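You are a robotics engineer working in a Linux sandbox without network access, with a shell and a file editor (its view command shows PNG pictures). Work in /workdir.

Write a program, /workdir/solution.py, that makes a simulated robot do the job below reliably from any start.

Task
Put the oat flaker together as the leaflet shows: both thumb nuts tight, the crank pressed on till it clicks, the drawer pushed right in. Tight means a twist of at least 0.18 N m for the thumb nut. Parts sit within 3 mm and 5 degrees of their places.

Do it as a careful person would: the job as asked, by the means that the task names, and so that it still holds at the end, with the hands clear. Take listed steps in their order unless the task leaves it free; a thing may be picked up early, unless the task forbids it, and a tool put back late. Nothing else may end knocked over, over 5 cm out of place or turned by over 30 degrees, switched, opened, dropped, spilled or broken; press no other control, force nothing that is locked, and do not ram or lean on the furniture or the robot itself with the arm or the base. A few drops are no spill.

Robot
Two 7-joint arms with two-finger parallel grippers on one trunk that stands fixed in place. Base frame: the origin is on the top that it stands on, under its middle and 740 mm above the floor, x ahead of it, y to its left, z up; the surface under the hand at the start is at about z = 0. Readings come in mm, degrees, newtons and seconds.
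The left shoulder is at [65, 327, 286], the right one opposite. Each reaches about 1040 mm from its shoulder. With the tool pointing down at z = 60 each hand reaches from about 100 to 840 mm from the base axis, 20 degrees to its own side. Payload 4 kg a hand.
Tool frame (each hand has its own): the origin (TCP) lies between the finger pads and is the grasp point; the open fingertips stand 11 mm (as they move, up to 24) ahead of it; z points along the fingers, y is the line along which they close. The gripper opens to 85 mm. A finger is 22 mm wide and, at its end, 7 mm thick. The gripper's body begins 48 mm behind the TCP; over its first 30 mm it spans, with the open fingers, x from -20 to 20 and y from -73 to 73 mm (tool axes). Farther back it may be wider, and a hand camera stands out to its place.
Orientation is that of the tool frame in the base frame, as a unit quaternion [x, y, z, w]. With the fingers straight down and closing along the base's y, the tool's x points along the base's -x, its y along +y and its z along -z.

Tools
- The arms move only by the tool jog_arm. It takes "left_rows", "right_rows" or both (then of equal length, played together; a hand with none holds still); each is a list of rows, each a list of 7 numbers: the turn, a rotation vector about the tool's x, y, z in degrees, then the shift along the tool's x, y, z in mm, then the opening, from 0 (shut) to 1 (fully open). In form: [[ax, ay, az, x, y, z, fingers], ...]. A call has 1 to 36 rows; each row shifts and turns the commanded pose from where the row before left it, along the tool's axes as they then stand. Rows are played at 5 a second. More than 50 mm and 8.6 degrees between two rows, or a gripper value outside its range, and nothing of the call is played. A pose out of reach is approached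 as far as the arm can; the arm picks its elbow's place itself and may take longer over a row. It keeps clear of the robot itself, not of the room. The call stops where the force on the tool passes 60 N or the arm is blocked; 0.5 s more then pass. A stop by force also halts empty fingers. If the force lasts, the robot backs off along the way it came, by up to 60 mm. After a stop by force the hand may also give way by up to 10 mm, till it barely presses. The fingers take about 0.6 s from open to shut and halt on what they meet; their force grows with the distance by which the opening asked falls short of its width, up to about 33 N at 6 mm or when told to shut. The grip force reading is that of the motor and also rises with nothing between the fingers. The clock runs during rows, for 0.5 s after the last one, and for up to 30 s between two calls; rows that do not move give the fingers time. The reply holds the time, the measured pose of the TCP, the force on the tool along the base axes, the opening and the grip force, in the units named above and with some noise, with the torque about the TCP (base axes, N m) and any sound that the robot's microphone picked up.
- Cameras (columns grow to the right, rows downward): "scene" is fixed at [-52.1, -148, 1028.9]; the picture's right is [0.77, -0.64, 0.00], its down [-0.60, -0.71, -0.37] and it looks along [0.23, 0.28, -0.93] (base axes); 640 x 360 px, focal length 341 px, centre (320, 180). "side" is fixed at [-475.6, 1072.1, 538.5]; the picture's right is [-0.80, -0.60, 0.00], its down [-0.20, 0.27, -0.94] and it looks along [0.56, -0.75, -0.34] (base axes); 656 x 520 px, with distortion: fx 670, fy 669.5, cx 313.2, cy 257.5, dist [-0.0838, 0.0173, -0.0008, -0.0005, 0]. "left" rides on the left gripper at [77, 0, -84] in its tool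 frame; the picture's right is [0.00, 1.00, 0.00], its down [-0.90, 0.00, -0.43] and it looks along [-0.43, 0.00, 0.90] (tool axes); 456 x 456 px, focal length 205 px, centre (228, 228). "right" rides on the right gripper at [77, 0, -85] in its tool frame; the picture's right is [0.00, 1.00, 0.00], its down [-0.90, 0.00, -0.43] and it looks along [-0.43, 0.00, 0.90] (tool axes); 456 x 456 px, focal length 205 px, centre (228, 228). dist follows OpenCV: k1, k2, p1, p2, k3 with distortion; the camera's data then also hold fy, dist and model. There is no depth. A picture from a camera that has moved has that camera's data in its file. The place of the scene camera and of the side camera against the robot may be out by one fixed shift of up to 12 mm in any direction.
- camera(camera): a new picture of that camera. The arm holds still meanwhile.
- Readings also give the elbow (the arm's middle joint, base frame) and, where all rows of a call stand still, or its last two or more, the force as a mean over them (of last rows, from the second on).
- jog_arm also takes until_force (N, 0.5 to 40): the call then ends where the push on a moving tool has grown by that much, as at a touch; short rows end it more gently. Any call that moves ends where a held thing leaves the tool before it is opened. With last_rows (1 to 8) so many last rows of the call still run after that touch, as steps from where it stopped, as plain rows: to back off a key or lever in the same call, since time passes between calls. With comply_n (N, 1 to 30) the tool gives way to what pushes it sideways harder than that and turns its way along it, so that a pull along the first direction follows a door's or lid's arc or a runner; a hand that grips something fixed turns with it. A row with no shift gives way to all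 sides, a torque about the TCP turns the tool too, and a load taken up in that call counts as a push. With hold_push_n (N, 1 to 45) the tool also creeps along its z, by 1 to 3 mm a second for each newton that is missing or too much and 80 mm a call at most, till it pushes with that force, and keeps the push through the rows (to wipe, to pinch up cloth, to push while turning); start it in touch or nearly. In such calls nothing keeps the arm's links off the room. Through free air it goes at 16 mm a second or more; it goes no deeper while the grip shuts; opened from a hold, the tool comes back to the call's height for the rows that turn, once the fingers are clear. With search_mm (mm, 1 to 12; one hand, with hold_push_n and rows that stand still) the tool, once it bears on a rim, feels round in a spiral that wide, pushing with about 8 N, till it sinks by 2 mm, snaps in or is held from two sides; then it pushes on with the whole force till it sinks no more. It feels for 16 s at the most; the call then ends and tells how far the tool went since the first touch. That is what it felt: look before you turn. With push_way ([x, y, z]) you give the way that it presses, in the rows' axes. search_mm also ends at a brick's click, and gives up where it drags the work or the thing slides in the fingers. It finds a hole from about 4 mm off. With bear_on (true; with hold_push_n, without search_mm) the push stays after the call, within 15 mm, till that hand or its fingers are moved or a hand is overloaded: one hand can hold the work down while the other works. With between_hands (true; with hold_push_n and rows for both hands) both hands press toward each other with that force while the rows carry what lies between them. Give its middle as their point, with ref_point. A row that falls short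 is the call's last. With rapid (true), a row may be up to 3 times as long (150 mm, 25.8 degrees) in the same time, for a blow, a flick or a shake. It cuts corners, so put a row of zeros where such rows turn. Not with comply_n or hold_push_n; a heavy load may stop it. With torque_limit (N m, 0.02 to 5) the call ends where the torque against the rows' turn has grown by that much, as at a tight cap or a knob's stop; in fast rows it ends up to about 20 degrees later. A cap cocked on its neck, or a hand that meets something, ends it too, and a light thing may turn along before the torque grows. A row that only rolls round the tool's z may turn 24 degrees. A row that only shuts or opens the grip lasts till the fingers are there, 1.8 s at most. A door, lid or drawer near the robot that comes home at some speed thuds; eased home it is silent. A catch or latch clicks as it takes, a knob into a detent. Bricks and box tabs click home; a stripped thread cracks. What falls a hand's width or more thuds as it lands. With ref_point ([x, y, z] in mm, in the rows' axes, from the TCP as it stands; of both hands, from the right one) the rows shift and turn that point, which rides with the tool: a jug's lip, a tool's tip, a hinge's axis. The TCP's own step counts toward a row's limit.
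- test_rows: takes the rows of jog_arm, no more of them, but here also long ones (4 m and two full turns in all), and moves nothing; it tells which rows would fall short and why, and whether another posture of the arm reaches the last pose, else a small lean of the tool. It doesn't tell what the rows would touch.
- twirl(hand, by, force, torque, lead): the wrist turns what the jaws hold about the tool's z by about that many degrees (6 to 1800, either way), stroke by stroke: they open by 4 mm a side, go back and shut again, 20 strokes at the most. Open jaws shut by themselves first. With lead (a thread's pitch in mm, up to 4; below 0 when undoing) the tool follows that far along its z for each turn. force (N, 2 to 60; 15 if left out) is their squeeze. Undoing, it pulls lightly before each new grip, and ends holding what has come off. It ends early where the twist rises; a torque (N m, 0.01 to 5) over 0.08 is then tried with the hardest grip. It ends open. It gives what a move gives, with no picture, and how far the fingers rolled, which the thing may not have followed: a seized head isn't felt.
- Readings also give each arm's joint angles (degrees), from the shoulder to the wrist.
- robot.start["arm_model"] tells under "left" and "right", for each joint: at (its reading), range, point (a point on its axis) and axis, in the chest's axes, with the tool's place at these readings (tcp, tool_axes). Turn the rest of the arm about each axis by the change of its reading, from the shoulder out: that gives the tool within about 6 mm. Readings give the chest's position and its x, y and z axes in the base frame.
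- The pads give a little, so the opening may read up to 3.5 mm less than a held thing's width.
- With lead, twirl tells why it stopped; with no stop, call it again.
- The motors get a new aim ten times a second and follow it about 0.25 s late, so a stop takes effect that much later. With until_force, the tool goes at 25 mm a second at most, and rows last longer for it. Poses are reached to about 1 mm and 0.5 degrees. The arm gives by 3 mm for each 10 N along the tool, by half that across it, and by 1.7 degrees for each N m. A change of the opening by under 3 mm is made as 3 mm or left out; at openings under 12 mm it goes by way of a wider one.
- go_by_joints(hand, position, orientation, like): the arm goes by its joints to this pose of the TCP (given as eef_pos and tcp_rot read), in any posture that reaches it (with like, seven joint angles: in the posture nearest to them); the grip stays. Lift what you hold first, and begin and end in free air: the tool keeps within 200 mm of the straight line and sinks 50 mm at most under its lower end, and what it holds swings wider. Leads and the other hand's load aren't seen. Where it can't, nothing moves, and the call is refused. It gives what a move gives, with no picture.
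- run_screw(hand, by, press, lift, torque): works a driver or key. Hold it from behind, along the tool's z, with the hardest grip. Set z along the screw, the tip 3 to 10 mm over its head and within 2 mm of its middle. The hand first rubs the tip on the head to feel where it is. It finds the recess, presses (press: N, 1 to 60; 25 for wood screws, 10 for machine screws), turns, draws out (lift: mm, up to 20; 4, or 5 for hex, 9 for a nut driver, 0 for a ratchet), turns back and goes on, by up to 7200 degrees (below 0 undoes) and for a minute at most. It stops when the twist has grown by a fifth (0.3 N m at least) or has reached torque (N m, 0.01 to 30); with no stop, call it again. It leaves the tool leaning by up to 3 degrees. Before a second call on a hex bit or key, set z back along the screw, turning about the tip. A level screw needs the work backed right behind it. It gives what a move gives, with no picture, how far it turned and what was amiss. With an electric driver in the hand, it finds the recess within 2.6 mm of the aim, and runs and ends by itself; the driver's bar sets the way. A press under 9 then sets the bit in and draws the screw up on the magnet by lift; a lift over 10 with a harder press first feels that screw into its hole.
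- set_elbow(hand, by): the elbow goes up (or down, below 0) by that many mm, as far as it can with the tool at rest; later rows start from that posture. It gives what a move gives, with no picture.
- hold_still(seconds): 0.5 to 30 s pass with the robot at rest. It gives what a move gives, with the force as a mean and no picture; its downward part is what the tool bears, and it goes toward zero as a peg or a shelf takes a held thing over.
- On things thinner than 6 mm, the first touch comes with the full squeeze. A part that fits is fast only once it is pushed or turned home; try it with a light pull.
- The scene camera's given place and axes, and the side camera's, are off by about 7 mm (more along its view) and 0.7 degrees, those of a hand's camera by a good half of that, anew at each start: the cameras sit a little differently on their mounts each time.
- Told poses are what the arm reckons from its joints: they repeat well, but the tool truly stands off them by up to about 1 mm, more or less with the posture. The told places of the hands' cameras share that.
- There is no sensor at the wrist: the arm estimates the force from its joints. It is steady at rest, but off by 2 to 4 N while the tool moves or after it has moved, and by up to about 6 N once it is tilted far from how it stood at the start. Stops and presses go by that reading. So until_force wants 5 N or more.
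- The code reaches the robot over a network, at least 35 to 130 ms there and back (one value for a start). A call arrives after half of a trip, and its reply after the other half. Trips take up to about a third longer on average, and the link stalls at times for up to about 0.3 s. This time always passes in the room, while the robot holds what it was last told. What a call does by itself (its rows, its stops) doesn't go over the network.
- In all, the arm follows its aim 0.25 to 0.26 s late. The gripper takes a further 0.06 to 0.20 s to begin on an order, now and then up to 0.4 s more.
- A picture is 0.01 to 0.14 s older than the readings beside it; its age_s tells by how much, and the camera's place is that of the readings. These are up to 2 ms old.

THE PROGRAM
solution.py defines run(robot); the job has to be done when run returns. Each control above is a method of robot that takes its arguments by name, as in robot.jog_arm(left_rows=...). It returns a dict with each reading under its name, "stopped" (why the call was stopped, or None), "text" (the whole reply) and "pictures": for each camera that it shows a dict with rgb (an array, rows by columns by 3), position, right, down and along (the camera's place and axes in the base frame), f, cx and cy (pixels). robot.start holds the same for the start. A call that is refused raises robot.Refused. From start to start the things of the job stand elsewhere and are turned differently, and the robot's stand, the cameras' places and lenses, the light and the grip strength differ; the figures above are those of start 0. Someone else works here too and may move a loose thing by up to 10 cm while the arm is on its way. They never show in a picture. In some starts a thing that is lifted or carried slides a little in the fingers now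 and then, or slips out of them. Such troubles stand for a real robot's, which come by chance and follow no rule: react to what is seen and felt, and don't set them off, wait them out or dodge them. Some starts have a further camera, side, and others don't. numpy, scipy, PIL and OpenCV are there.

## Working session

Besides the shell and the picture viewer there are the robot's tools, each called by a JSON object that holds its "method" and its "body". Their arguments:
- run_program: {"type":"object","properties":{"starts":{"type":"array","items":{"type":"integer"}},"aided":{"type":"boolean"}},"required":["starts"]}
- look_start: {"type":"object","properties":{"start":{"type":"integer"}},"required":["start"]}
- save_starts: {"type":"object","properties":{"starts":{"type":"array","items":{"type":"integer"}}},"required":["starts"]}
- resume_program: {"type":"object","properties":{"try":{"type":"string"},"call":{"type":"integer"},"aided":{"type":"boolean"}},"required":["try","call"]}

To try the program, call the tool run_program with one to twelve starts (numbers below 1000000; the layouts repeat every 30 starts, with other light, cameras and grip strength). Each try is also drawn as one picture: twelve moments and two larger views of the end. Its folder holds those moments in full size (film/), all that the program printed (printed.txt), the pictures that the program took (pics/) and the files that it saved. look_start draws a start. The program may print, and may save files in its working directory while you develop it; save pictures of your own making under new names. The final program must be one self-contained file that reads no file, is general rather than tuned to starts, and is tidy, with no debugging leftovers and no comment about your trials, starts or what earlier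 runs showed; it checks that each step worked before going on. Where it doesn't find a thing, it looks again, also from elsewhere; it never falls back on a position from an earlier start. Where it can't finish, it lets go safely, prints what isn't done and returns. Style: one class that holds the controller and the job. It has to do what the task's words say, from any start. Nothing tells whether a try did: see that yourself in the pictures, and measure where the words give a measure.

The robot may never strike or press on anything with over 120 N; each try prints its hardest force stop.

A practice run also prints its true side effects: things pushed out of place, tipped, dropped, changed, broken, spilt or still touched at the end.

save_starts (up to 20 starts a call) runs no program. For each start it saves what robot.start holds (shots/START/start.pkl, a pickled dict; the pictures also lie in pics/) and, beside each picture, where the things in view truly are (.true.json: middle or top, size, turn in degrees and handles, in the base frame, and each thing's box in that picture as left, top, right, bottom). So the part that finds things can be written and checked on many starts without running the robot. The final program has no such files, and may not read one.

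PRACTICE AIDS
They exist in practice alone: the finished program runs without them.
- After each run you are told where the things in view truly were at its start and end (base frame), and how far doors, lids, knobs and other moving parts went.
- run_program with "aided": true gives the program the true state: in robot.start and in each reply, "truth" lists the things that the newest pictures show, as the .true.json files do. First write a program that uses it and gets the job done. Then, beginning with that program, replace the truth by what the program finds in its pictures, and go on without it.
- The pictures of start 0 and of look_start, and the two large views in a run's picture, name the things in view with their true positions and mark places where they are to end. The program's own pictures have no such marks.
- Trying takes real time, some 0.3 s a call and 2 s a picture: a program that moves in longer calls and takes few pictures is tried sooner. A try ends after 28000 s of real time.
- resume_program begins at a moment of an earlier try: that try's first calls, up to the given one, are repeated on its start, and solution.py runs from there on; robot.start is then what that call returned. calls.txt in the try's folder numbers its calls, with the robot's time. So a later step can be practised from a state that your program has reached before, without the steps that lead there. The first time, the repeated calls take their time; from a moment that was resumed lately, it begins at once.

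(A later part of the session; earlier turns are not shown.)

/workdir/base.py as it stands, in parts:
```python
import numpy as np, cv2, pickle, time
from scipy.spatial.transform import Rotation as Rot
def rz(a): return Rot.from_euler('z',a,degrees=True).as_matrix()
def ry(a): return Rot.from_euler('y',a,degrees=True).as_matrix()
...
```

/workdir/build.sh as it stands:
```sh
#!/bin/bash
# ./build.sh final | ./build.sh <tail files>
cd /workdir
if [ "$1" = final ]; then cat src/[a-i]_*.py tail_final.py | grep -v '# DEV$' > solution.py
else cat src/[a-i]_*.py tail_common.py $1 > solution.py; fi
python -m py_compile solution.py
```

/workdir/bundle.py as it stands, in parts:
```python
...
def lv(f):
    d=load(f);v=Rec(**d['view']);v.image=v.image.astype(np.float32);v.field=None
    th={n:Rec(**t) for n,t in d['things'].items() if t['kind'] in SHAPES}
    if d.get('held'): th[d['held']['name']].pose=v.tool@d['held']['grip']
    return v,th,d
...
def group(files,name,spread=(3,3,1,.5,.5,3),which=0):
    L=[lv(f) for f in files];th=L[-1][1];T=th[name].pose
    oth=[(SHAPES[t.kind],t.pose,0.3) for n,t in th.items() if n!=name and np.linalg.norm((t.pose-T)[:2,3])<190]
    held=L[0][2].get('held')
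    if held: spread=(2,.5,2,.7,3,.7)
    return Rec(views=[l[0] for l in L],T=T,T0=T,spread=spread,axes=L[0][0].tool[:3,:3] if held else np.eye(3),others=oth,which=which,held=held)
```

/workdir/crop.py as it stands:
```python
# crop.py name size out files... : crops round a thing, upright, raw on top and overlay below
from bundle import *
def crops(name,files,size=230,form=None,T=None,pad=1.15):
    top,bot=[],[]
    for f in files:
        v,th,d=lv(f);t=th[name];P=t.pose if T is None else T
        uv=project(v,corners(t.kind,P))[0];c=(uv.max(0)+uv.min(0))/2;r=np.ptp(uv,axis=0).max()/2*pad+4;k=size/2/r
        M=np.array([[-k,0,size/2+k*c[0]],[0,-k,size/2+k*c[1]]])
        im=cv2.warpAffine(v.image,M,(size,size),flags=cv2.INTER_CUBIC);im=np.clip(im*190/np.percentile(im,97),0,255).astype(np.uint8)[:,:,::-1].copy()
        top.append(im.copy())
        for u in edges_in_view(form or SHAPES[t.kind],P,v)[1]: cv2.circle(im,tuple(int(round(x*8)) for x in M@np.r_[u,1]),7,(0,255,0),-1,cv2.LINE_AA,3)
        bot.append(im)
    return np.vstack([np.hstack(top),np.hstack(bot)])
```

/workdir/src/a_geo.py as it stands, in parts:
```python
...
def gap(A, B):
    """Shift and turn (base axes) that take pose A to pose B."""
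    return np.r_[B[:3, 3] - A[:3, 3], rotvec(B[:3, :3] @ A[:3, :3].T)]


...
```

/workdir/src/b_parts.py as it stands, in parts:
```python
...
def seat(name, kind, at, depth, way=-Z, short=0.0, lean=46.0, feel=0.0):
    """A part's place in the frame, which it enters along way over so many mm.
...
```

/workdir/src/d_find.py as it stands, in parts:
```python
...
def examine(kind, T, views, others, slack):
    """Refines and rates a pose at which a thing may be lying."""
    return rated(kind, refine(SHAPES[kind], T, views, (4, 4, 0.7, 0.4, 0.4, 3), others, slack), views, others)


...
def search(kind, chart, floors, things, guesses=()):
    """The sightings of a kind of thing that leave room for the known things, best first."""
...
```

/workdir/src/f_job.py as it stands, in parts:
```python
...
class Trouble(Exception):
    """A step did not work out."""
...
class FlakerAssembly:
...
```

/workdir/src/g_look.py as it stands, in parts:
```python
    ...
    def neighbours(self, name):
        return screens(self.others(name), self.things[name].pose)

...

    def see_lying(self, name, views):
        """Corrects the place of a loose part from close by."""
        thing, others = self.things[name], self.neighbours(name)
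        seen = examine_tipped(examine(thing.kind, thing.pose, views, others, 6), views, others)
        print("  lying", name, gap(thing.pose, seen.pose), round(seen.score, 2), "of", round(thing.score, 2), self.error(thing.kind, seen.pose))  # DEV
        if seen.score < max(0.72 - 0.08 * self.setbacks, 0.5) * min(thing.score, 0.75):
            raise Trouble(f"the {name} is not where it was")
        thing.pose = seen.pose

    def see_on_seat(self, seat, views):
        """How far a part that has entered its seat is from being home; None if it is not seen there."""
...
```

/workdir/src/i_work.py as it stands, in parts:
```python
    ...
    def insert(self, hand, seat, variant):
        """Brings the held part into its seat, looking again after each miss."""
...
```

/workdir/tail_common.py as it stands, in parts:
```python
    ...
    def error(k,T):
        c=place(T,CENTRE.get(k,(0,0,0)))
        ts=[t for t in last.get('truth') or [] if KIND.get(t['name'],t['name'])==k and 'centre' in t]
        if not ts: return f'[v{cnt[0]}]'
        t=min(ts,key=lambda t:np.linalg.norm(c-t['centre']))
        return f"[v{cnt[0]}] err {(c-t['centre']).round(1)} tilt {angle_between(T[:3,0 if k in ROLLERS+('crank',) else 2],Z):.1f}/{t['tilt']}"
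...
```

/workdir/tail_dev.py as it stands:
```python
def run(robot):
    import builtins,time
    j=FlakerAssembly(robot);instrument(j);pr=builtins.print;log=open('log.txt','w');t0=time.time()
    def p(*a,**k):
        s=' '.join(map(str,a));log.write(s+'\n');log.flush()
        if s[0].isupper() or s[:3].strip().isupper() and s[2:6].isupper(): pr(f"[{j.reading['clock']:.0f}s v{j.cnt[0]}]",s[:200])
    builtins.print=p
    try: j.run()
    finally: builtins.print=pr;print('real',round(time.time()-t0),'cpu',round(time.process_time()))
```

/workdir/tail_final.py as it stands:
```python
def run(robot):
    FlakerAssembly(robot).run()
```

View /workdir/tmp/a.png

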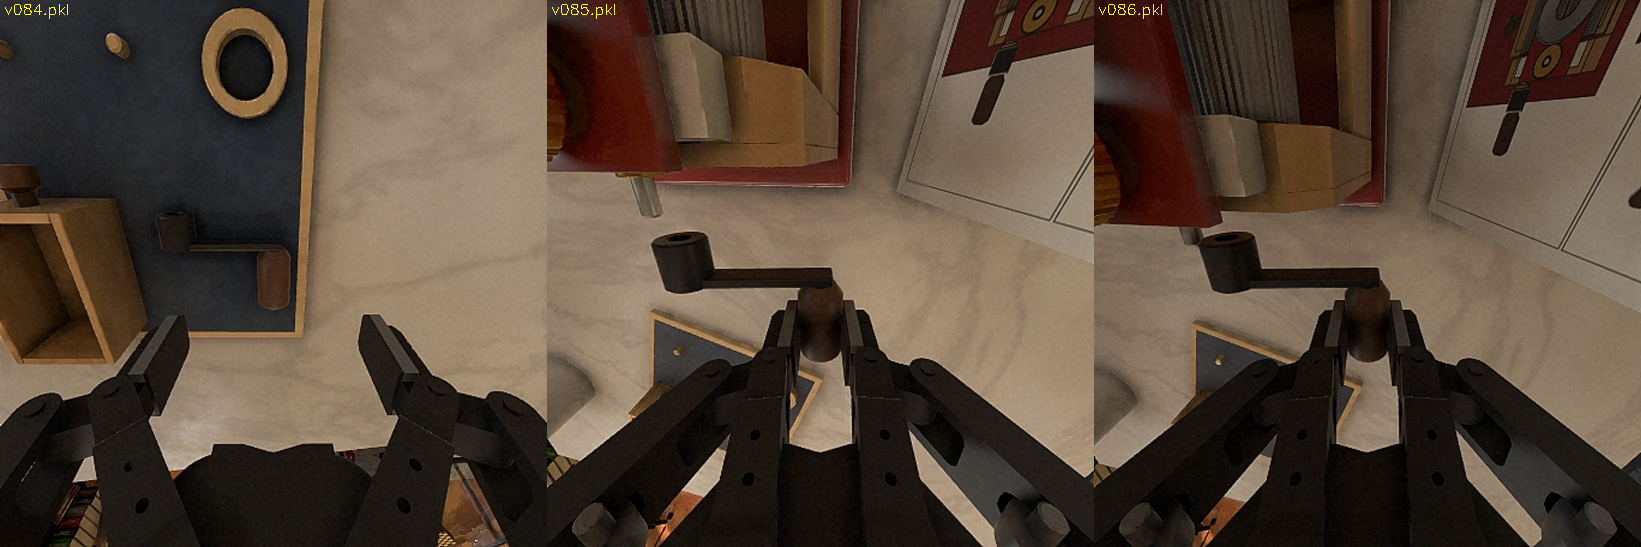

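```bash
cd /workdir && cat > rep.py <<'E'
def rep(f,*pairs):
    f=f if '.' in f else next(__import__('glob').iglob(f'/workdir/src/{f}_*.py'));s=open(f).read()
    for a,b in zip(pairs[::2],pairs[1::2]):
        if s.count(a)!=1: print('!!!',s.count(a),'matches in',f,':',a[:70])
        else: s=s.replace(a,b)
    open(f,'w').write(s)
def fn(f,name,new):
    "replace (or delete) a whole def"
    import re
    f=next(__import__('glob').iglob(f'/workdir/src/{f}_*.py'));s=open(f).read()
    m=re.search(r'^( *)def '+name+r'\(.*\n(?:(?:\1 .*)?\n)*',s,re.M)
    if not m: return print('!!! no def',name)
    tail=m.group(0)[len(m.group(0).rstrip('\n')):]
    open(f,'w').write(s[:m.start()]+(new.strip('\n')+tail if new else '')+s[m.end():])
E
python - <<'E'
from rep import *
fn('a','inv','')
rep('a',"import numpy as np\n","import numpy as np\nfrom numpy.linalg import inv\n")
fn('g','see_lying','''
    def see_lying(self, name, views):
        """Corrects the place of a loose part from close by."""
        thing = self.things[name]
        seen = examine(thing.kind, thing.pose, views, self.neighbours(name), 6)
        print("  lying", name, gap(thing.pose, seen.pose), round(seen.score, 2), "of", round(thing.score, 2), self.error(thing.kind, seen.pose))  # DEV
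        if seen.score < max(0.72 - 0.08 * self.setbacks, 0.5) * min(thing.score, 0.75):
            raise Trouble(f"the {name} is not where it was")
        thing.pose = seen.pose
''')
E
cat > tmp/nonuts.py <<'E'
_complete=FlakerAssembly.complete
FlakerAssembly.complete=lambda self,seat: None if seat.kind=='nut' else _complete(self,seat)
E
./build.sh "tmp/nonuts.py tail_dev.py"
```

```text
(no output)
```

{"method": "run_program", "body": {"starts": [8,3,11,23], "aided": true}}

```text
start 8: the program ran to its end; ended at 862 s after 510 calls; force stops 0; side effects: none; picture: runs/025_start8/film.png
truly, at the start (base frame, mm): oat flaker frame middle [326.0, 68.0, 78.0], turned -81.0 degrees; short roller middle [363.0, 379.0, 28.0], turned -1.0 degrees; long roller middle [303.0, 367.0, 28.0], turned -1.0 degrees; bearing block middle [254.0, 259.0, 23.0], turned -91.0 degrees; bearing block middle [234.0, -52.0, 15.0], turned 104.0 degrees; roller cover middle [242.0, 372.0, 21.0], turned -91.0 degrees; oat hopper middle [444.0, -456.0, 39.0], turned -165.0 degrees; oat drawer middle [248.0, -305.0, 31.0], turned 169.0 degrees; thumb nut middle [264.0, -196.0, 17.0], turned -101.0 degrees; thumb nut middle [323.0, -207.0, 17.0], turned -101.0 degrees; flaker crank middle [347.0, -327.0, 19.0], turned -106.0 degrees; hopper board middle [309.0, -281.0, 9.0], turned -101.0 degrees; oat flaker leaflet middle [546.0, 217.0, 133.0], turned -90.0 degrees
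truly, at the end (base frame, mm): oat flaker frame middle [326.0, 68.0, 78.0], turned -81.0 degrees; short roller middle [364.0, 73.0, 100.0], turned 8.0 degrees; long roller middle [329.0, 55.0, 100.0], turned 9.0 degrees; bearing block middle [340.0, 112.0, 119.0], turned -82.0 degrees; bearing block middle [352.0, 29.0, 119.0], turned 98.0 degrees; roller cover middle [345.0, 71.0, 137.0], turned -81.0 degrees; oat hopper middle [345.0, 71.0, 171.0], turned -96.0 degrees; oat drawer middle [248.0, -305.0, 31.0], turned 169.0 degrees; thumb nut middle [264.0, -196.0, 17.0], turned -101.0 degrees; thumb nut middle [323.0, -207.0, 17.0], turned -101.0 degrees; flaker crank middle [309.0, -59.0, 11.0], turned 32.0 degrees; dish cloth middle [148.0, 839.0, 162.0], its own corners [[70.0, 908.0, 161.0], [70.0, 904.0, 163.0], [222.0, 906.0, 162.0], [221.0, 907.0, 161.0]], 52% lying open; arepa press middle [388.0, 872.0, 180.0], turned -89.0 degrees; arepa press lid middle [558.0, 875.0, 330.0], turned to 110.0 degrees (shut 0.0, open 110.0)
truly, parts that move: arepa press lid turns from 0 (shut) to 110 (open) degrees: 110 at the start, 110 to 110 on the way, 110 at the end
[495s v71] Setback with the crank: the crank is not on its seat
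[650s v106] Setback with the crank: the crank is not on its seat
[674s v110] Setback with the crank: there is no way to take hold of the crank
[713s v114] Setback with the crank: there is no way to take hold of the crank
[742s v118] Setback with the crank: there is no way to take hold of the crank
[770s v122] Setback with the crank: there is no way to take hold of the crank
[798s v126] Setback with the crank: there is no way to take hold of the crank
[826s v130] Setback with the crank: there is no way to take hold of the crank
[826s v130] Stopped because the crank could not be fitted. Not done: crank, drawer.
real 1595 cpu 166

start 3: the program ran to its end; ended at 1255 s after 802 calls; force stops 0; side effects: none; picture: runs/025_start3/film.png
truly, at the start (base frame, mm): oat flaker frame middle [300.0, 95.0, 78.0], turned -78.0 degrees; short roller middle [339.0, 383.0, 28.0], turned 0.0 degrees; long roller middle [279.0, 368.0, 28.0], turned 0.0 degrees; bearing block middle [233.0, 259.0, 23.0], turned -90.0 degrees; bearing block middle [454.0, 150.0, 15.0], turned -173.0 degrees; roller cover middle [218.0, 372.0, 21.0], turned -90.0 degrees; oat hopper middle [407.0, -40.0, 39.0], turned 121.0 degrees; oat drawer middle [269.0, -362.0, 31.0], turned -177.0 degrees; thumb nut middle [258.0, -253.0, 17.0], turned -87.0 degrees; thumb nut middle [318.0, -250.0, 17.0], turned -87.0 degrees; flaker crank middle [370.0, -360.0, 19.0], turned -92.0 degrees; oat flaker leaflet middle [587.0, 282.0, 133.0], turned -89.0 degrees; hopper board middle [322.0, -325.0, 9.0], turned -87.0 degrees; roller board middle [280.0, 338.0, 16.0], turned -90.0 degrees
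truly, at the end (base frame, mm): oat flaker frame middle [300.0, 95.0, 78.0], turned -78.0 degrees; short roller middle [337.0, 102.0, 100.0], turned 12.0 degrees; long roller middle [304.0, 83.0, 100.0], turned 11.0 degrees; bearing block middle [312.0, 139.0, 119.0], turned -78.0 degrees; bearing block middle [328.0, 58.0, 119.0], turned 101.0 degrees; roller cover middle [320.0, 99.0, 137.0], turned -78.0 degrees; oat hopper middle [319.0, 99.0, 171.0], turned 137.0 degrees; oat drawer middle [221.0, -18.0, 65.0], turned -103.0 degrees; thumb nut middle [258.0, -253.0, 17.0], turned -87.0 degrees; thumb nut middle [318.0, -250.0, 17.0], turned -87.0 degrees; flaker crank middle [320.0, 4.0, 70.0], turned 11.0 degrees
[447s v70] Setback with the crank: the crank is not on its seat
[549s v82] Setback with the crank: the crank is not on its seat
[605s v88] Setback with the crank: the right hand met something
[646s v94] Setback with the crank: the left hand met something
[745s v106]   SOUND ['heard: snap']
[838s v120] Setback with the drawer: the frame is nowhere to be seen
[906s v132] Setback with the drawer: the frame is nowhere to be seen
[973s v144] Setback with the drawer: the frame is nowhere to be seen
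[1041s v156] Setback with the drawer: the frame is nowhere to be seen
[1109s v168] Setback with the drawer: the frame is nowhere to be seen
[1177s v180] Setback with the drawer: the frame is nowhere to be seen
[1246s v192] Setback with the drawer: the frame is nowhere to be seen
[1250s v192] Setback with the drawer: the drawer slipped out of the fingers
[1250s v192] Stopped because the drawer could not be fitted. Not done: drawer.
[1255s v192] While withdrawing: stopped in row 1 (right hand): the held thing left the tool; the commanded pose is now the measured one
real 2339 cpu 162

start 11: the program ran to its end; ended at 840 s after 531 calls; force stops 0; side effects: none; picture: runs/025_start11/film.png
truly, at the start (base frame, mm): oat flaker frame middle [260.0, 183.0, 78.0], turned -84.0 degrees; short roller middle [331.0, 469.0, 28.0], turned -2.0 degrees; long roller middle [270.0, 457.0, 28.0], turned -2.0 degrees; bearing block middle [220.0, 350.0, 23.0], turned -92.0 degrees; bearing block middle [370.0, 294.0, 15.0], turned -89.0 degrees; roller cover middle [209.0, 463.0, 21.0], turned -92.0 degrees; oat hopper middle [285.0, 24.0, 39.0], turned -147.0 degrees; oat drawer middle [207.0, -272.0, 31.0], turned -178.0 degrees; thumb nut middle [199.0, -162.0, 17.0], turned -88.0 degrees; thumb nut middle [259.0, -160.0, 17.0], turned -88.0 degrees; flaker crank middle [308.0, -272.0, 19.0], turned -94.0 degrees; oat flaker leaflet middle [541.0, 320.0, 133.0], turned -89.0 degrees; roller board middle [270.0, 426.0, 16.0], turned -92.0 degrees; hopper board middle [261.0, -235.0, 9.0], turned -88.0 degrees
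truly, at the end (base frame, mm): oat flaker frame middle [260.0, 183.0, 78.0], turned -84.0 degrees; short roller middle [299.0, 186.0, 100.0], turned 6.0 degrees; long roller middle [263.0, 170.0, 100.0], turned -174.0 degrees; bearing block middle [275.0, 227.0, 119.0], turned -85.0 degrees; bearing block middle [284.0, 144.0, 119.0], turned -84.0 degrees; roller cover middle [280.0, 184.0, 137.0], turned 96.0 degrees; oat hopper middle [280.0, 185.0, 171.0], turned -111.0 degrees; oat drawer middle [207.0, -272.0, 31.0], turned -178.0 degrees; thumb nut middle [199.0, -162.0, 17.0], turned -88.0 degrees; thumb nut middle [259.0, -160.0, 17.0], turned -88.0 degrees; flaker crank middle [329.0, 119.0, 11.0], turned -84.0 degrees; roller board middle [270.0, 426.0, 16.0], turned -92.0 degrees
[482s v73] Setback with the crank: the crank is not on its seat
[549s v85] Setback with the crank: the crank is not on its seat
[655s v111] Setback with the crank: the crank is not on its seat
[715s v123] Setback with the crank: the crank is not on its seat
[732s v127] Setback with the crank: there is no way to take hold of the crank
[757s v131] Setback with the crank: there is no way to take hold of the crank
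[782s v135] Setback with the crank: there is no way to take hold of the crank
[807s v139] Setback with the crank: there is no way to take hold of the crank
[807s v139] Stopped because the crank could not be fitted. Not done: crank, drawer.
real 1668 cpu 160

start 23: the program ran to its end; ended at 1628 s after 919 calls; force stops 0; side effects: none; picture: runs/025_start23/film.png
truly, at the start (base frame, mm): oat flaker frame middle [252.0, 59.0, 78.0], turned -98.0 degrees; short roller middle [303.0, 334.0, 28.0], turned 5.0 degrees; long roller middle [245.0, 315.0, 28.0], turned 5.0 degrees; bearing block middle [207.0, 203.0, 23.0], turned -85.0 degrees; bearing block middle [382.0, 39.0, 15.0], turned -170.0 degrees; roller cover middle [183.0, 314.0, 21.0], turned -85.0 degrees; oat hopper middle [508.0, -162.0, 39.0], turned -158.0 degrees; oat drawer middle [230.0, -404.0, 31.0], turned -175.0 degrees; thumb nut middle [216.0, -295.0, 17.0], turned -85.0 degrees; thumb nut middle [275.0, -290.0, 17.0], turned -85.0 degrees; flaker crank middle [331.0, -399.0, 19.0], turned -91.0 degrees; oat flaker leaflet middle [538.0, 221.0, 133.0], turned -87.0 degrees; hopper board middle [282.0, -365.0, 9.0], turned -85.0 degrees; roller board middle [248.0, 285.0, 16.0], turned -85.0 degrees
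truly, at the end (base frame, mm): oat flaker frame middle [250.0, 61.0, 78.0], turned -99.0 degrees; short roller middle [289.0, 54.0, 100.0], turned -9.0 degrees; long roller middle [249.0, 48.0, 100.0], turned -9.0 degrees; bearing block middle [276.0, 100.0, 119.0], turned -99.0 degrees; bearing block middle [264.0, 16.0, 119.0], turned -99.0 degrees; roller cover middle [271.0, 58.0, 137.0], turned -99.0 degrees; oat hopper middle [271.0, 59.0, 171.0], turned -99.0 degrees; oat drawer middle [420.0, -140.0, 23.0], turned -90.0 degrees; thumb nut middle [216.0, -295.0, 17.0], turned -85.0 degrees; thumb nut middle [275.0, -290.0, 17.0], turned -85.0 degrees; flaker crank middle [237.0, -32.0, 70.0], turned -9.0 degrees; arepa press lid middle [453.0, 849.0, 330.0], turned to 110.0 degrees (shut 0.0, open 110.0); arepa press middle [284.0, 835.0, 180.0], turned -85.0 degrees; dish cloth middle [46.0, 786.0, 162.0], its own corners [[-36.0, 849.0, 161.0], [-35.0, 846.0, 163.0], [115.0, 858.0, 162.0], [114.0, 859.0, 161.0]], 52% lying open
truly, parts that move: arepa press lid turns from 0 (shut) to 110 (open) degrees: 110 at the start, 110 to 110 on the way, 110 at the end
[394s v52] Setback with the cover: the way down is out of reach
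[437s v55] Setback with the cover: the way down is out of reach
[485s v58] Setback with the cover: the way down is out of reach
[532s v61] Setback with the cover: the way down is out of reach
[569s v64] Setback with the cover: there is no way to take hold of the cover
[746s v88] Setback with the crank: the crank is not on its seat
[839s v102] Setback with the crank: the crank is not on its seat
[902s v114] Setback with the crank: the crank is not on its seat
[1066s v155] Setback with the crank: the crank slipped out of the fingers
[1158s v167] Setback with the crank: the crank is not on its seat
[1288s v179]   SOUND ['heard: snap']
[1392s v194] Setback with the drawer: the frame is nowhere to be seen
[1424s v199] Setback with the drawer: there is no way to take hold of the drawer
[1454s v203] Setback with the drawer: there is no way to take hold of the drawer
[1484s v207] Setback with the drawer: there is no way to take hold of the drawer
[1513s v211] Setback with the drawer: there is no way to take hold of the drawer
[1543s v215] Setback with the drawer: there is no way to take hold of the drawer
[1573s v219] Setback with the drawer: there is no way to take hold of the drawer
[1602s v223] Setback with the drawer: there is no way to take hold of the drawer
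[1602s v223] Stopped because the drawer could not be fitted. Not done: drawer.
real 3380 cpu 259
```

```bash
cd /workdir; awk '/plan crank/{f=1} f' runs/025_start3/log.txt | grep -v "stock [^c]" | cut -c1-140 | head -92
```

```text
== plan crank [('right', 3.1, 0), None] 406.0
  lying crank [-0.87 -0.44  0.77  0.16 -0.13  0.75] 0.59 of 0.6 [v64] err [ 0.4 -0.1  0.8] tilt 90.3/90
picked crank right lean 0 width 22.1 [-13.8  33.3  -9.1 125.4  13.5  22.   87.2]
  held [ 0.35  0.61  1.82 -0.19 -7.1   0.06] 0.55 250 [v65] err [0.9 1.3 2.4] tilt 83.3/90
  frame [-0.71 -0.22  0.45 -0.16  0.19 -0.07] 0.76 225
  held [ 0.23  0.33  0.14  0.09 -0.03  0.13] 0.53 249 [v66] err [1.8 1.1 3.2] tilt 90.0/97
  frame [ 0.23  0.26  0.19 -0.01  0.09 -0.03] 0.72 268
  insert left 2.8 off [ 1.09 -2.66 -0.14] [-1.6 -2.  -1.9] True
  frame [ 0.25 -0.17  0.07 -0.   -0.02  0.08] 0.68 1213
  seat crank [ 1.05 -0.68  1.13] 0.16 918 [v70] err [38.7  5.3 49.8] tilt 89.7/106
Setback with the crank: the crank is not on its seat
  frame [ 0.18 -0.03 -0.5   0.02  0.01  0.13] 0.77 1363
  seat crank [2.06 0.77 2.11] 0.25 944 [v74] err [19.5  2.2 55. ] tilt 90.0/106
  stock crank 0.59 [v74] err [ 0.8  0.1 -1.2] tilt 105.4/106
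== plan crank [('right', 3.3, -10), None] 485.0
  lying crank [-1.91  0.46 -1.26  0.1   0.64  0.32] 0.57 of 0.59 [v76] err [-1.1  0.8 -3. ] tilt 105.7/106
picked crank right lean -10 width 21.6 [  33.    38.9  -16.3  117.3    2.2   20.9 -118.5]
  held [-1.47 -0.46  1.85  0.14  2.19 -0.3 ] 0.6 60 [v77] err [-1.   2.2 -4.4] tilt 87.6/87
  frame [-0.31  0.25  0.05 -0.02  0.05  1.03] 0.88 18
  held [-0.07  0.11  1.08 -0.03  0.99  0.06] 0.57 60 [v78] err [-1.1  2.  -6.2] tilt 89.1/87
  frame [-2.95 -4.49  0.   -0.01  0.03  4.52] 0.75 16
  insert left 6.6 off [ 3.   -6.01 -0.59] [-0.7  1.  -1.4] True
  frame [ 3.12  3.72  0.66 -0.12 -0.01 -5.77] 0.68 1185
  seat crank [-14.41  -0.32   0.28] 0.15 1124 [v82] err [-43.9  -5.7  83.8] tilt 89.9/90
Setback with the crank: the crank is not on its seat
  frame [ 0.18  0.5  -0.55  0.13 -0.08  0.22] 0.77 1377
  seat crank [1.85 1.2  0.92] 0.21 901 [v86] err [-51.6  10.   72. ] tilt 90.7/90
  stock crank 0.66 [v86] err [ 0.6  0.5 -1.3] tilt 90.8/90
== plan crank [('right', 3.8, 0), None] 573.9
  lying crank [-1.68 -0.98 -1.11 -0.    0.15 -0.42] 0.56 of 0.66 [v88] err [-0.8 -0.5 -2.4] tilt 90.7/90
Setback with the crank: the right hand met something
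  stock crank 0.49 [v92] err [ 0.3  0.3 -1.6] tilt 90.2/90
== plan crank [('left', 4.1, 0), None] 623.4
  lying crank [-0.53 -0.27 -0.97  0.37  0.48  0.04] 0.64 of 0.49 [v94] err [-0.3  0.  -2.3] tilt 89.6/90
Setback with the crank: the left hand met something
  stock crank 0.5 [v98] err [ 0.2  0.3 -1.7] tilt 90.3/90
== plan crank [('right', 4.7, -20), None] 673.0
  lying crank [-1.55  0.49  0.64 -0.3  -0.08  0.14] 0.52 of 0.5 [v100] err [-1.4  0.8 -1.3] tilt 90.5/90
picked crank right lean -20 width 21.6 [ 37.5  48.2   7.1  93.9 -34.8  47.4 -54.7]
  held [ 0.65  0.25 -0.03 -0.27 -0.72 -0.82] 0.55 240 [v101] err [ 0.7 -1.4 -0.2] tilt 88.7/89
  frame [-0.71 -0.22  0.3   0.03  0.24 -0.08] 0.8 183
  held [-0.1   0.14  0.05 -0.11  0.39  0.02] 0.57 237 [v102] err [ 1.  -0.8 -0.7] tilt 90.0/90
  frame [ 0.24  0.21 -0.03  0.01  0.01 -0.02] 0.85 173
  insert left 0.3 off [ 0.82 -0.17 -1.68] [ 0.3 -6.2  0.1] False
  frame [ 0.17 -0.06  0.   -0.04 -0.2  -0.02] 0.7 1222
  seat crank [-3.22 -0.24  1.7 ] 0.41 970 [v106] err [ 0.2 -1.7 -0.2] tilt 92.1/96
  press [-3.    0.   -3.21 -3.    0.   -3.23]
  press [-1.5  -0.23 -1.97 -1.5  -0.23 -1.52]
  press [ 0.   -0.21 -0.81  0.    0.75  0.26]
  press [1.5  2.66 0.42 1.5  2.73 0.36]
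  press [1.5  2.51 0.42 3.   0.1  3.36]
  press [1.5  2.74 0.42 4.5  2.01 3.71]
  press [1.5  2.76 0.42 6.   4.1  4.07]
  press [1.5  2.58 0.42 7.5  6.73 4.26]
  press [ 1.5   2.63  0.42  9.   11.2   4.53]
  press [ 1.5   2.51  0.42 10.5  12.69  4.79]
  press [ 1.5   2.7   0.42 12.   15.08  4.99]
  SOUND ['heard: snap']
  frame [ 0.19  0.29 -0.1   0.06  0.03  0.12] 0.76 1287
  seat crank [1.66 0.41 1.26] 0.63 885 [v110] err [ 0.2  0.2 -2. ] tilt 90.3/90
== plan drawer [('left', 6.4, -10), ('left', 3.8, 10)] 770.9
  lying drawer [ 0.23 -0.72  0.33 -0.31  0.12  0.02] 0.75 of 0.68 [v112] err [ 0.9 -0.8 -0.3] tilt 0.4/0
picked drawer left lean 10 width 61.9 [ 61.8  62.8 -24.6  55.5  23.3  55.5   3.2]
  held [-0.59 -0.42  0.81 -0.16 -1.14 -0.33] 0.68 219 [v113] err [ 1.   0.3 -1.6] tilt 1.0/1
== plan drawer [('right', 0.2, 0), None] 800.4
  lying drawer [-0.14 -0.79 -0.86 -0.37 -0.65 -0.21] 0.65 of 0.68 [v115] err [ 0.3 -0.1 -1.6] tilt 0.7/0
picked drawer right lean 0 width 61.9 [ 20.   45.6 -16.9  95.4  19.8  41.7  73. ]
  held [ 1.2   0.16  1.39  0.13  3.66 -0.1 ] 0.73 215 [v116] err [ 0.7  0.3 -0.2] tilt 3.4/4
  frame [ 1.5  3.   0.   0.  -0.  -4.5] 0.0 6
  frame [-1.76 -0.35  0.42  0.09  0.23 -0.36] 0.25 1031
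  frame [-2.7   3.93  0.05  0.11  0.07  4.7 ] 0.14 988
  frame [-4.75  6.91 -0.31  0.02  0.02 -4.94] 0.1 1327
  frame [-1.04  5.75 -0.34 -0.07 -0.03 -3.09] 0.1 1223
Setback with the drawer: the frame is nowhere to be seen
  held [ 1.38  0.23  1.3  -0.24  2.37  0.1 ] 0.73 217 [v121] err [ 1.  -0.1 -0.6] tilt 1.7/2
== plan drawer [('right', 0.6, 0), None] 869.3
  lying drawer [ 0.37 -0.06 -0.84  0.11 -0.02  0.04] 0.67 of 0.62 [v127] err [ 1.1  0.6 -1.2] tilt 0.5/0
picked drawer right lean 0 width 61.9 [  8.6  47.4 -31.7  98.8  34.   43.5 122.8]
  held [ 2.39 -0.28  1.61 -0.18  4.19 -0.14] 0.72 220 [v128] err [ 0.3 -0.3 -0.9] tilt 4.2/4
  frame [ 3.   3.   0.   0.  -0.  -4.5] 0.0 6
  frame [-3.86 -0.59 -0.3   0.23  0.14  0.35] 0.21 1053
  frame [-0.09 -2.67  0.24  0.    0.09  4.94] 0.19 1024
  frame [ 4.88 -1.49  0.13  0.03  0.11 -4.91] 0.14 889
  frame [-0.62  0.2   0.34 -0.12 -0.08  0.49] 0.16 1137
Setback with the drawer: the frame is nowhere to be seen
  held [ 0.22  0.11  0.44 -0.07  0.02  0.12] 0.71 222 [v133] err [ 0.2 -0.5 -1.1] tilt 0.5/0
== plan drawer [('right', 0.6, 0), None] 936.6
  lying drawer [ 0.24  0.1  -0.99 -0.01  0.17 -0.02] 0.68 of 0.64 [v139] err [ 0.6  0.  -1.3] tilt 0.3/0
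picked drawer right lean 0 width 61.9 [  8.   48.1 -32.8  98.   34.7  44.7 122.6]
  held [ 0.08  0.35 -1.33 -0.1  -0.86 -0.11] 0.72 217 [v140] err [-0.1  0.1 -0.6] tilt 0.9/0
  frame [1.5 0.  0.  0.  0.  0. ] 0.0 7
  frame [-0.63  0.17  0.15  0.13  0.13 -0.13] 0.23 1018
```

```bash
cd /workdir && for s in 8 11 23; do echo == $s; awk '/plan crank/{f=1} /plan drawer/{f=0} f' runs/025_start$s/log.txt | grep -E "insert|search|seat crank|press|SOUND|Setb" | cut -c1-120; done | head -100
```

```text
== 8
  insert left -0.2 off [-0.01  0.2   0.18] [ 1.9 -4.4  0.7] False
  seat crank [-3.97 -0.84 -0.71] 0.17 955 [v71] err [17.4 -0.7 53.1] tilt 89.9/107
Setback with the crank: the crank is not on its seat
  seat crank [ 3.48 -0.71  1.03] 0.23 887 [v75] err [45.5 11.5 69.7] tilt 90.4/107
  insert left -1.9 off [-0.32  1.87 -0.37] [ 3.3 -4.4  1.3] False
  seat crank [-5.2   0.13 -0.5 ] 0.18 1113 [v106] err [60.8 32.9 78.3] tilt 90.3/90
Setback with the crank: the crank is not on its seat
  seat crank [4.23 1.38 0.73] 0.23 864 [v110] err [55.7 40.9 69.6] tilt 89.5/90
Setback with the crank: there is no way to take hold of the crank
Setback with the crank: there is no way to take hold of the crank
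Setback with the crank: there is no way to take hold of the crank
Setback with the crank: there is no way to take hold of the crank
Setback with the crank: there is no way to take hold of the crank
Setback with the crank: there is no way to take hold of the crank
== 11
  insert left -0.4 off [ 0.42  0.46 -1.03] [ 0.2 -6.  -2.5] False
  seat crank [ 0.75 -1.21 -0.11] 0.18 920 [v73] err [13.2 10.2 56.5] tilt 91.1/114
Setback with the crank: the crank is not on its seat
  seat crank [ 2.36 -1.39 -0.08] 0.17 777 [v77] err [13.3 11.7 56.4] tilt 90.7/114
  insert left 11.1 off [  0.97 -11.04   0.06] [ 1.2 -0.3 -0.5] True
  search: stopped in row 3 (left hand): it sank and bears again, or is held from two sides; the commanded pose is now th
  seat crank [-3.57  0.88  0.16] 0.27 948 [v85] err [-51.4 -11.9  49.9] tilt 92.0/105
Setback with the crank: the crank is not on its seat
  seat crank [4.25 0.35 1.75] 0.32 908 [v89] err [-31.6  -3.4  57.5] tilt 90.7/105
  insert left 15.6 off [  1.79 -15.51   0.03] [0.3 0.8 0.2] True
  search: stopped in row 3 (left hand): it sank and bears again, or is held from two sides; the commanded pose is now th
  seat crank [-3.8   1.15 -0.23] 0.22 871 [v111] err [75.6 31.9 58.1] tilt 91.9/90
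Setback with the crank: the crank is not on its seat
  seat crank [ 1.43 -1.18 -1.47] 0.24 1027 [v115] err [51.7 34.2 75.6] tilt 89.7/90
  insert left 6.5 off [ 0.87 -6.5   0.46] [ 0.  -0.1 -0.2] True
  seat crank [2.86 0.39 0.23] 0.22 1065 [v123] err [-37.6 -25.4  67.4] tilt 90.1/90
Setback with the crank: the crank is not on its seat
  seat crank [1.96 0.7  1.15] 0.19 809 [v127] err [-58.4 -27.5  57.2] tilt 91.4/90
Setback with the crank: there is no way to take hold of the crank
  seat crank [1.05 1.24 0.79] 0.27 1053 [v131] err [-33.9 -26.1  71. ] tilt 90.1/90
Setback with the crank: there is no way to take hold of the crank
  seat crank [ 0.44 -0.06 -0.05] 0.25 1072 [v135] err [-31.6 -26.5  73.7] tilt 90.0/90
Setback with the crank: there is no way to take hold of the crank
  seat crank [1.43 2.27 1.72] 0.27 1026 [v139] err [-40.1 -26.   63.8] tilt 90.4/90
Setback with the crank: there is no way to take hold of the crank
== 23
  insert left 14.4 off [ -1.21 -14.42  -0.5 ] [-0.8 -1.5 -1.4] True
  search: None [ -1.31 -13.02   0.4    0.24   4.14   0.75] [-0.1 -6.5 -2.6]
  insert left 17.4 off [ -1.79 -17.29  -0.56] [ 0.4 -2.1 -2.4] True
  search: stopped in row 3 (right hand): it sank and bears again, or is held from two sides; the commanded pose is now t
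  seat crank [ 4.81 -1.28  0.81] 0.18 992 [v88] err [-52.2  14.1  67.2] tilt 90.5/90
Setback with the crank: the crank is not on its seat
  seat crank [ 2.57 -0.33  0.96] 0.2 849 [v92] err [-52.   12.7  67.2] tilt 90.1/90
  insert left 13.5 off [ -1.89 -13.41   0.67] [ 1.4 -1.4  0.2] True
  search: stopped in row 3 (left hand): it sank and bears again, or is held from two sides; the commanded pose is now th
  seat crank [ 4.33 -0.32  1.02] 0.14 1014 [v102] err [70.1 21.2 69.1] tilt 89.5/90
Setback with the crank: the crank is not on its seat
  seat crank [ 1.19 -0.05 -1.13] 0.14 754 [v106] err [49.4 21.8 61.1] tilt 89.2/90
  insert left -2.2 off [-0.15  2.27 -0.56] [-0.7 -1.  -0.1] False
  seat crank [1.35 0.03 0.16] 0.23 1090 [v114] err [25.5 -7.4 58.6] tilt 91.2/105
Setback with the crank: the crank is not on its seat
  seat crank [ 3.31  2.27 -0.59] 0.23 837 [v118] err [34.5 -8.2 53.6] tilt 90.8/105
  insert left 10.5 off [ -1.34 -10.38   0.92] [0.  0.6 0.2] True
  search: None [-0.84 -8.18  2.32 -0.72 -1.77  0.86] [-2.9 -5.9 -1.6]
Setback with the crank: the crank slipped out of the fingers
  insert left 13.8 off [ -2.37 -13.63  -0.26] [ 0.8  2.6 -1. ] True
  search: None [ 0.03  1.87 -1.06 -0.74 -1.27  0.91] [-3.3 -6.3 -0.1]
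  seat crank [-3.8   0.08  0.42] 0.17 857 [v167] err [-22.1  21.   58.9] tilt 90.3/90
Setback with the crank: the crank is not on its seat
  seat crank [2.21 0.61 1.71] 0.21 936 [v171] err [ 7.4 22.3 84.7] tilt 91.3/90
  insert left 10.6 off [ -1.65 -10.47   0.7 ] [-1.6  0.2 -0.1] True
  search: stopped in row 3 (left hand): it sank and bears again, or is held from two sides; the commanded pose is now th
  seat crank [-1.03 -0.    1.61] 0.45 772 [v179] err [0.3 1.8 0.6] tilt 92.5/97
  press [-3.    0.   -3.98 -3.    0.   -2.82]
  press [-1.5   0.05 -1.69 -1.5  -0.66 -1.79]
  press [ 0.    0.4  -0.67  0.   -0.59  0.18]
  press [1.5  3.17 0.61 1.5  1.04 1.31]
  press [1.5  3.28 0.61 3.   3.84 2.01]
  press [1.5  3.35 0.61 4.5  6.27 2.32]
  press [1.5  3.37 0.61 6.   8.35 2.42]
  press [ 1.5   3.27  0.61  7.5  10.49  2.52]
  press [ 1.5   3.25  0.61  9.   14.34  2.72]
  press [ 1.5   3.27  0.61 10.5  16.69  3.1 ]
  SOUND ['heard: snap']
  seat crank [2.14 0.16 0.55] 0.62 817 [v183] err [ 0.1  1.2 -0.4] tilt 90.3/90
```

```bash
cd /workdir && python ov.py tmp/a.png 4 0.9 runs/025_start3/v06[56].pkl runs/025_start3/v088.pkl runs/025_start3/v116.pkl runs/025_start3/v192.pkl runs/025_start23/v08[12].pkl runs/025_start23/v199.pkl; awk '/plan cover/{f=1} /plan hopper/{f=0} f' runs/025_start23/log.txt | grep -v "stock [^c]" | cut -c1-140 | sed -n '1,12p;28,50p'; awk '/plan drawer/{f=1} f' runs/025_start23/log.txt | cut -c1-140 | head -22;  tail -14 runs/025_start3/log.txt | cut -c1-140
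```

```text
== plan cover [('right', 4.6, 0), None] 380.5
Setback with the cover: the way down is out of reach
  stock cover 0.76 [v55] err [-0.2  0.7  1.1] tilt 0.6/0
== plan cover [('right', 4.8, -20), None] 414.3
Setback with the cover: the way down is out of reach
  stock cover 0.75 [v58] err [0.  0.6 1.3] tilt 0.9/0
== plan cover [('right', 6.7, 20), ('right', 10.5, 0)] 465.2
Setback with the cover: the way down is out of reach
  stock cover 0.77 [v61] err [-0.1  0.7  1.2] tilt 0.9/0
== plan cover [('right', 7.0, 0), ('right', 10.7, 0)] 505.3
Setback with the cover: the way down is out of reach
  stock cover 0.84 [v64] err [279.   53.3  -8.1] tilt 34.4/0
== plan drawer [None, ('right', 4.1, -30)] 1321.9
  lying drawer [-0.1   0.28 -0.51  0.2  -0.33  0.05] 0.76 of 0.72 [v185] err [-0.2 -0.4 -0.5] tilt 0.2/0
picked drawer right lean -30 width 61.9 [-51.8  35.   -2.7 137.8 -27.4  35.4  -9.6]
  held [-0.82  0.45  2.42 -0.27 -2.41 -0.02] 0.76 309 [v186] err [ 0.1  0.2 -0. ] tilt 2.3/2
== plan drawer [('right', 0.3, 0), None] 1357.8
  lying drawer [ 1.21 -0.08 -0.18 -0.26 -0.25 -0.11] 0.64 of 0.72 [v188] err [ 0.6 -0.2 -0.6] tilt 0.4/0
picked drawer right lean 0 width 61.9 [  0.6  45.7 -44.5 114.3  50.4  41.2  72.8]
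  held [-0.94 -0.12 -0.36  0.37 -0.38  0.04] 0.73 229 [v189] err [ 0.3 -0.2 -0.4] tilt 0.7/0
  frame [-4.54  4.43  0.    0.01 -0.    4.51] 0.87 12
  held [-0.49 -0.02 -0.2  -0.06  0.   -0.02] 0.77 227 [v190] err [0.6 0.2 0.1] tilt 0.2/1
  frame [-4.5 -4.5  0.  -0.   0.  -4.5] 0.0 4
  frame [-0.62 -0.04  1.06  0.15  0.23 -0.55] 0.4 1127
  frame [ 0.31  4.03 -1.73 -0.06 -0.11  0.22] 0.21 1812
  frame [ 0.39  3.43 -0.06 -0.02  0.11  0.71] 0.19 1338
  frame [ 2.7  -1.28 -0.03  0.17 -0.03 -3.33] 0.15 1259
Setback with the drawer: the frame is nowhere to be seen
  held [ 0.63 -0.31  0.05 -0.21  0.81  0.13] 0.73 226 [v195] err [ 0.7  0.2 -0. ] tilt 0.5/1
  stock drawer 0.66 [v199] err [0.3 0.1 0.2] tilt 0.5/0
== plan drawer [None, None] 1424.3
Setback with the drawer: there is no way to take hold of the drawer
  stock drawer 0.66 [v203] err [ 0.   0.2 -0. ] tilt 0.2/0
== plan drawer [None, None] 1453.7
  stock drawer 0.65 [v185] err [ 0.4  0.8 -0.7] tilt 0.6/0
== plan drawer [('right', 0.6, 0), None] 1208.5
  lying drawer [ 0.13 -0.13 -0.64 -0.18  0.19 -0.  ] 0.66 of 0.65 [v187] err [ 0.6  0.7 -1.3] tilt 0.3/0
picked drawer right lean 0 width 61.9 [  6.6  48.7 -35.4  98.2  37.4  45.6 120.3]
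  held [-0.2  -0.01 -0.78 -0.   -0.47 -0.17] 0.75 213 [v188] err [ 0.8  0.3 -0.8] tilt 0.7/0
  frame [ 1.5  1.5  0.   0.  -0.  -4.5] 0.0 7
  frame [-3.8  -1.5  -1.02 -0.1   0.06  0.03] 0.22 1044
  frame [ 0.28  4.4  -1.31 -0.01 -0.22  0.  ] 0.28 1715
  frame [-0.15  3.19 -0.63 -0.03 -0.19  2.22] 0.22 1199
  frame [ 4.58 -2.25 -0.1   0.03  0.   -4.57] 0.11 1001
Setback with the drawer: the frame is nowhere to be seen
Setback with the drawer: the drawer slipped out of the fingers
Stopped because the drawer could not be fitted. Not done: drawer.
While withdrawing: stopped in row 1 (right hand): the held thing left the tool; the commanded pose is now the measured one
```

View /workdir/tmp/a.png

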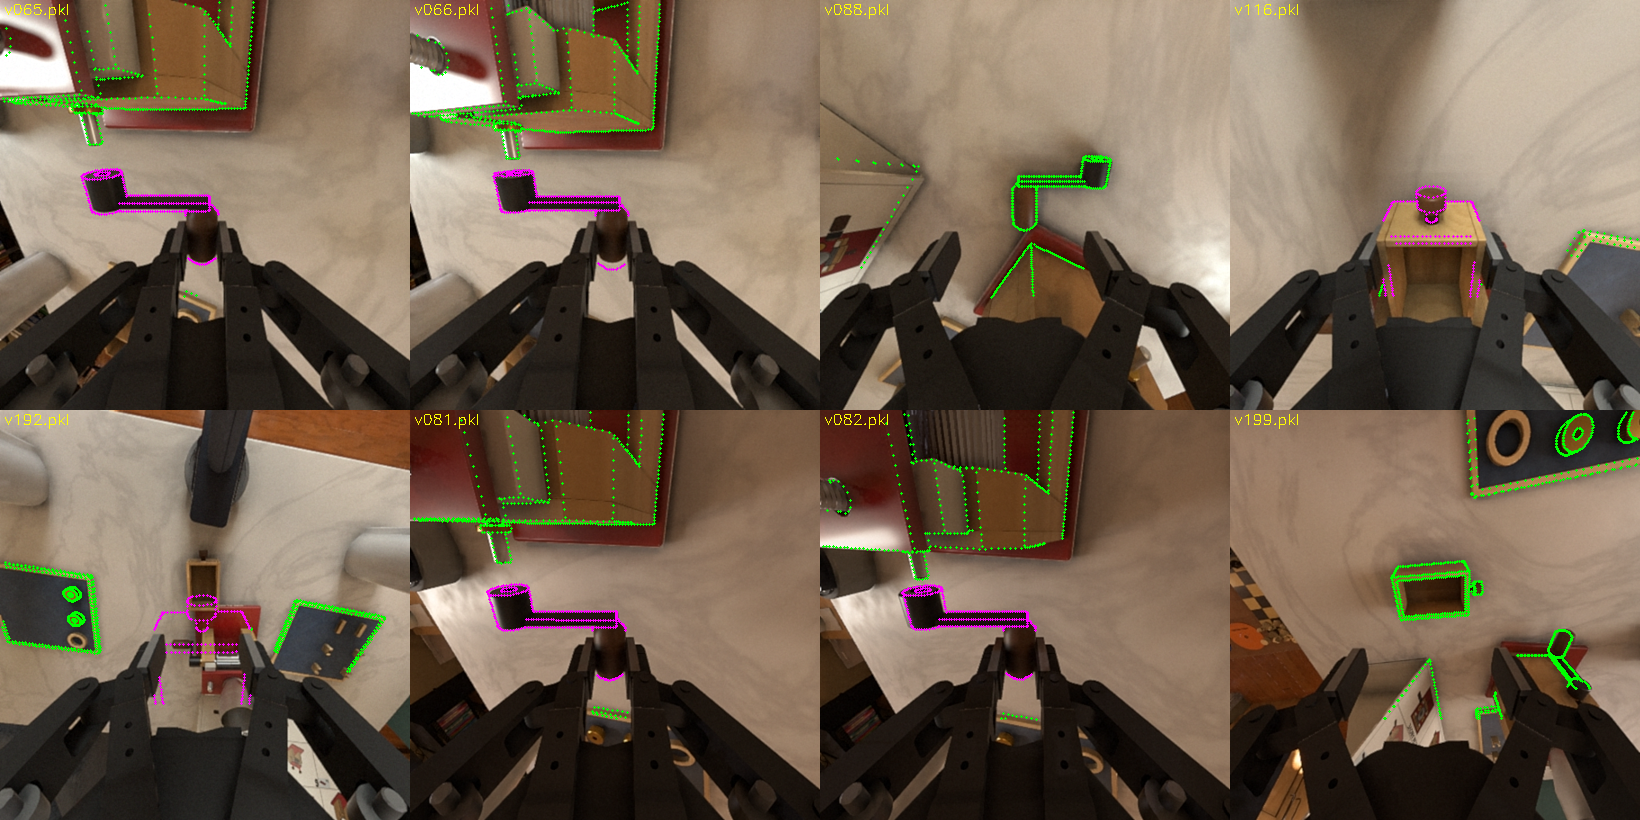

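```bash
cd /workdir && cat > tmp/cr.py <<'E'
import sys;sys.path.insert(0,'/workdir')
from crop import *
fs=['runs/025_start3/v066.pkl','runs/025_start23/v082.pkl','runs/025_start8/v067.pkl','runs/025_start11/v069.pkl']
cv2.imwrite('tmp/a.png',crops('crank',fs,size=400,pad=1.0))
for f in fs:
    v,th,d=lv(f);t=[t for t in d['truth'] if t['name']=='flaker crank'][0];print(t, d['held']['grip'][:3].round(2).tolist())
E
python tmp/cr.py; awk '/plan cover/{f=1} /plan hopper/{f=0} f' runs/025_start23/log.txt | grep -E "plan|picked" | tail -3
```

```text
{'name': 'flaker crank', 'centre': [351.0, -16.0, 87.0], 'size': [22.0, 82.0, 66.0], 'yaw': -8.0, 'tilt': 97, 'foot_top_z': [59.0, 115.0]} [[-0.99, 0.12, 0.0, 46.32], [-0.0, -0.0, -1.0, -59.39], [-0.12, -0.99, 0.0, 19.44]]
{'name': 'flaker crank', 'centre': [266.0, -60.0, 93.0], 'size': [22.0, 82.0, 66.0], 'yaw': -11.0, 'tilt': 92, 'foot_top_z': [68.0, 118.0]} [[-1.0, 0.02, 0.01, 45.38], [-0.01, 0.01, -1.0, -59.55], [-0.02, -1.0, -0.01, 20.67]]
{'name': 'flaker crank', 'centre': [373.0, -45.0, 95.0], 'size': [22.0, 82.0, 66.0], 'yaw': 12.0, 'tilt': 90, 'foot_top_z': [78.0, 113.0]} [[-1.0, -0.01, 0.0, 47.19], [-0.01, 0.03, -1.0, -60.01], [0.01, -1.0, -0.03, 15.71]]
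{'name': 'flaker crank', 'centre': [304.0, 70.0, 95.0], 'size': [22.0, 82.0, 66.0], 'yaw': -14.0, 'tilt': 93, 'foot_top_z': [76.0, 113.0]} [[-1.0, 0.05, 0.01, 47.02], [-0.01, 0.02, -1.0, -60.43], [-0.05, -1.0, -0.02, 18.69]]
== plan cover [None, None] 568.6
== plan cover [('left', 7.0, -45), ('right', 11.7, -36)] 589.5
picked cover left lean -45 width 52.1 [ 29.5  59.2 -41.7 137.1  52.6  63.  -38.9]
```

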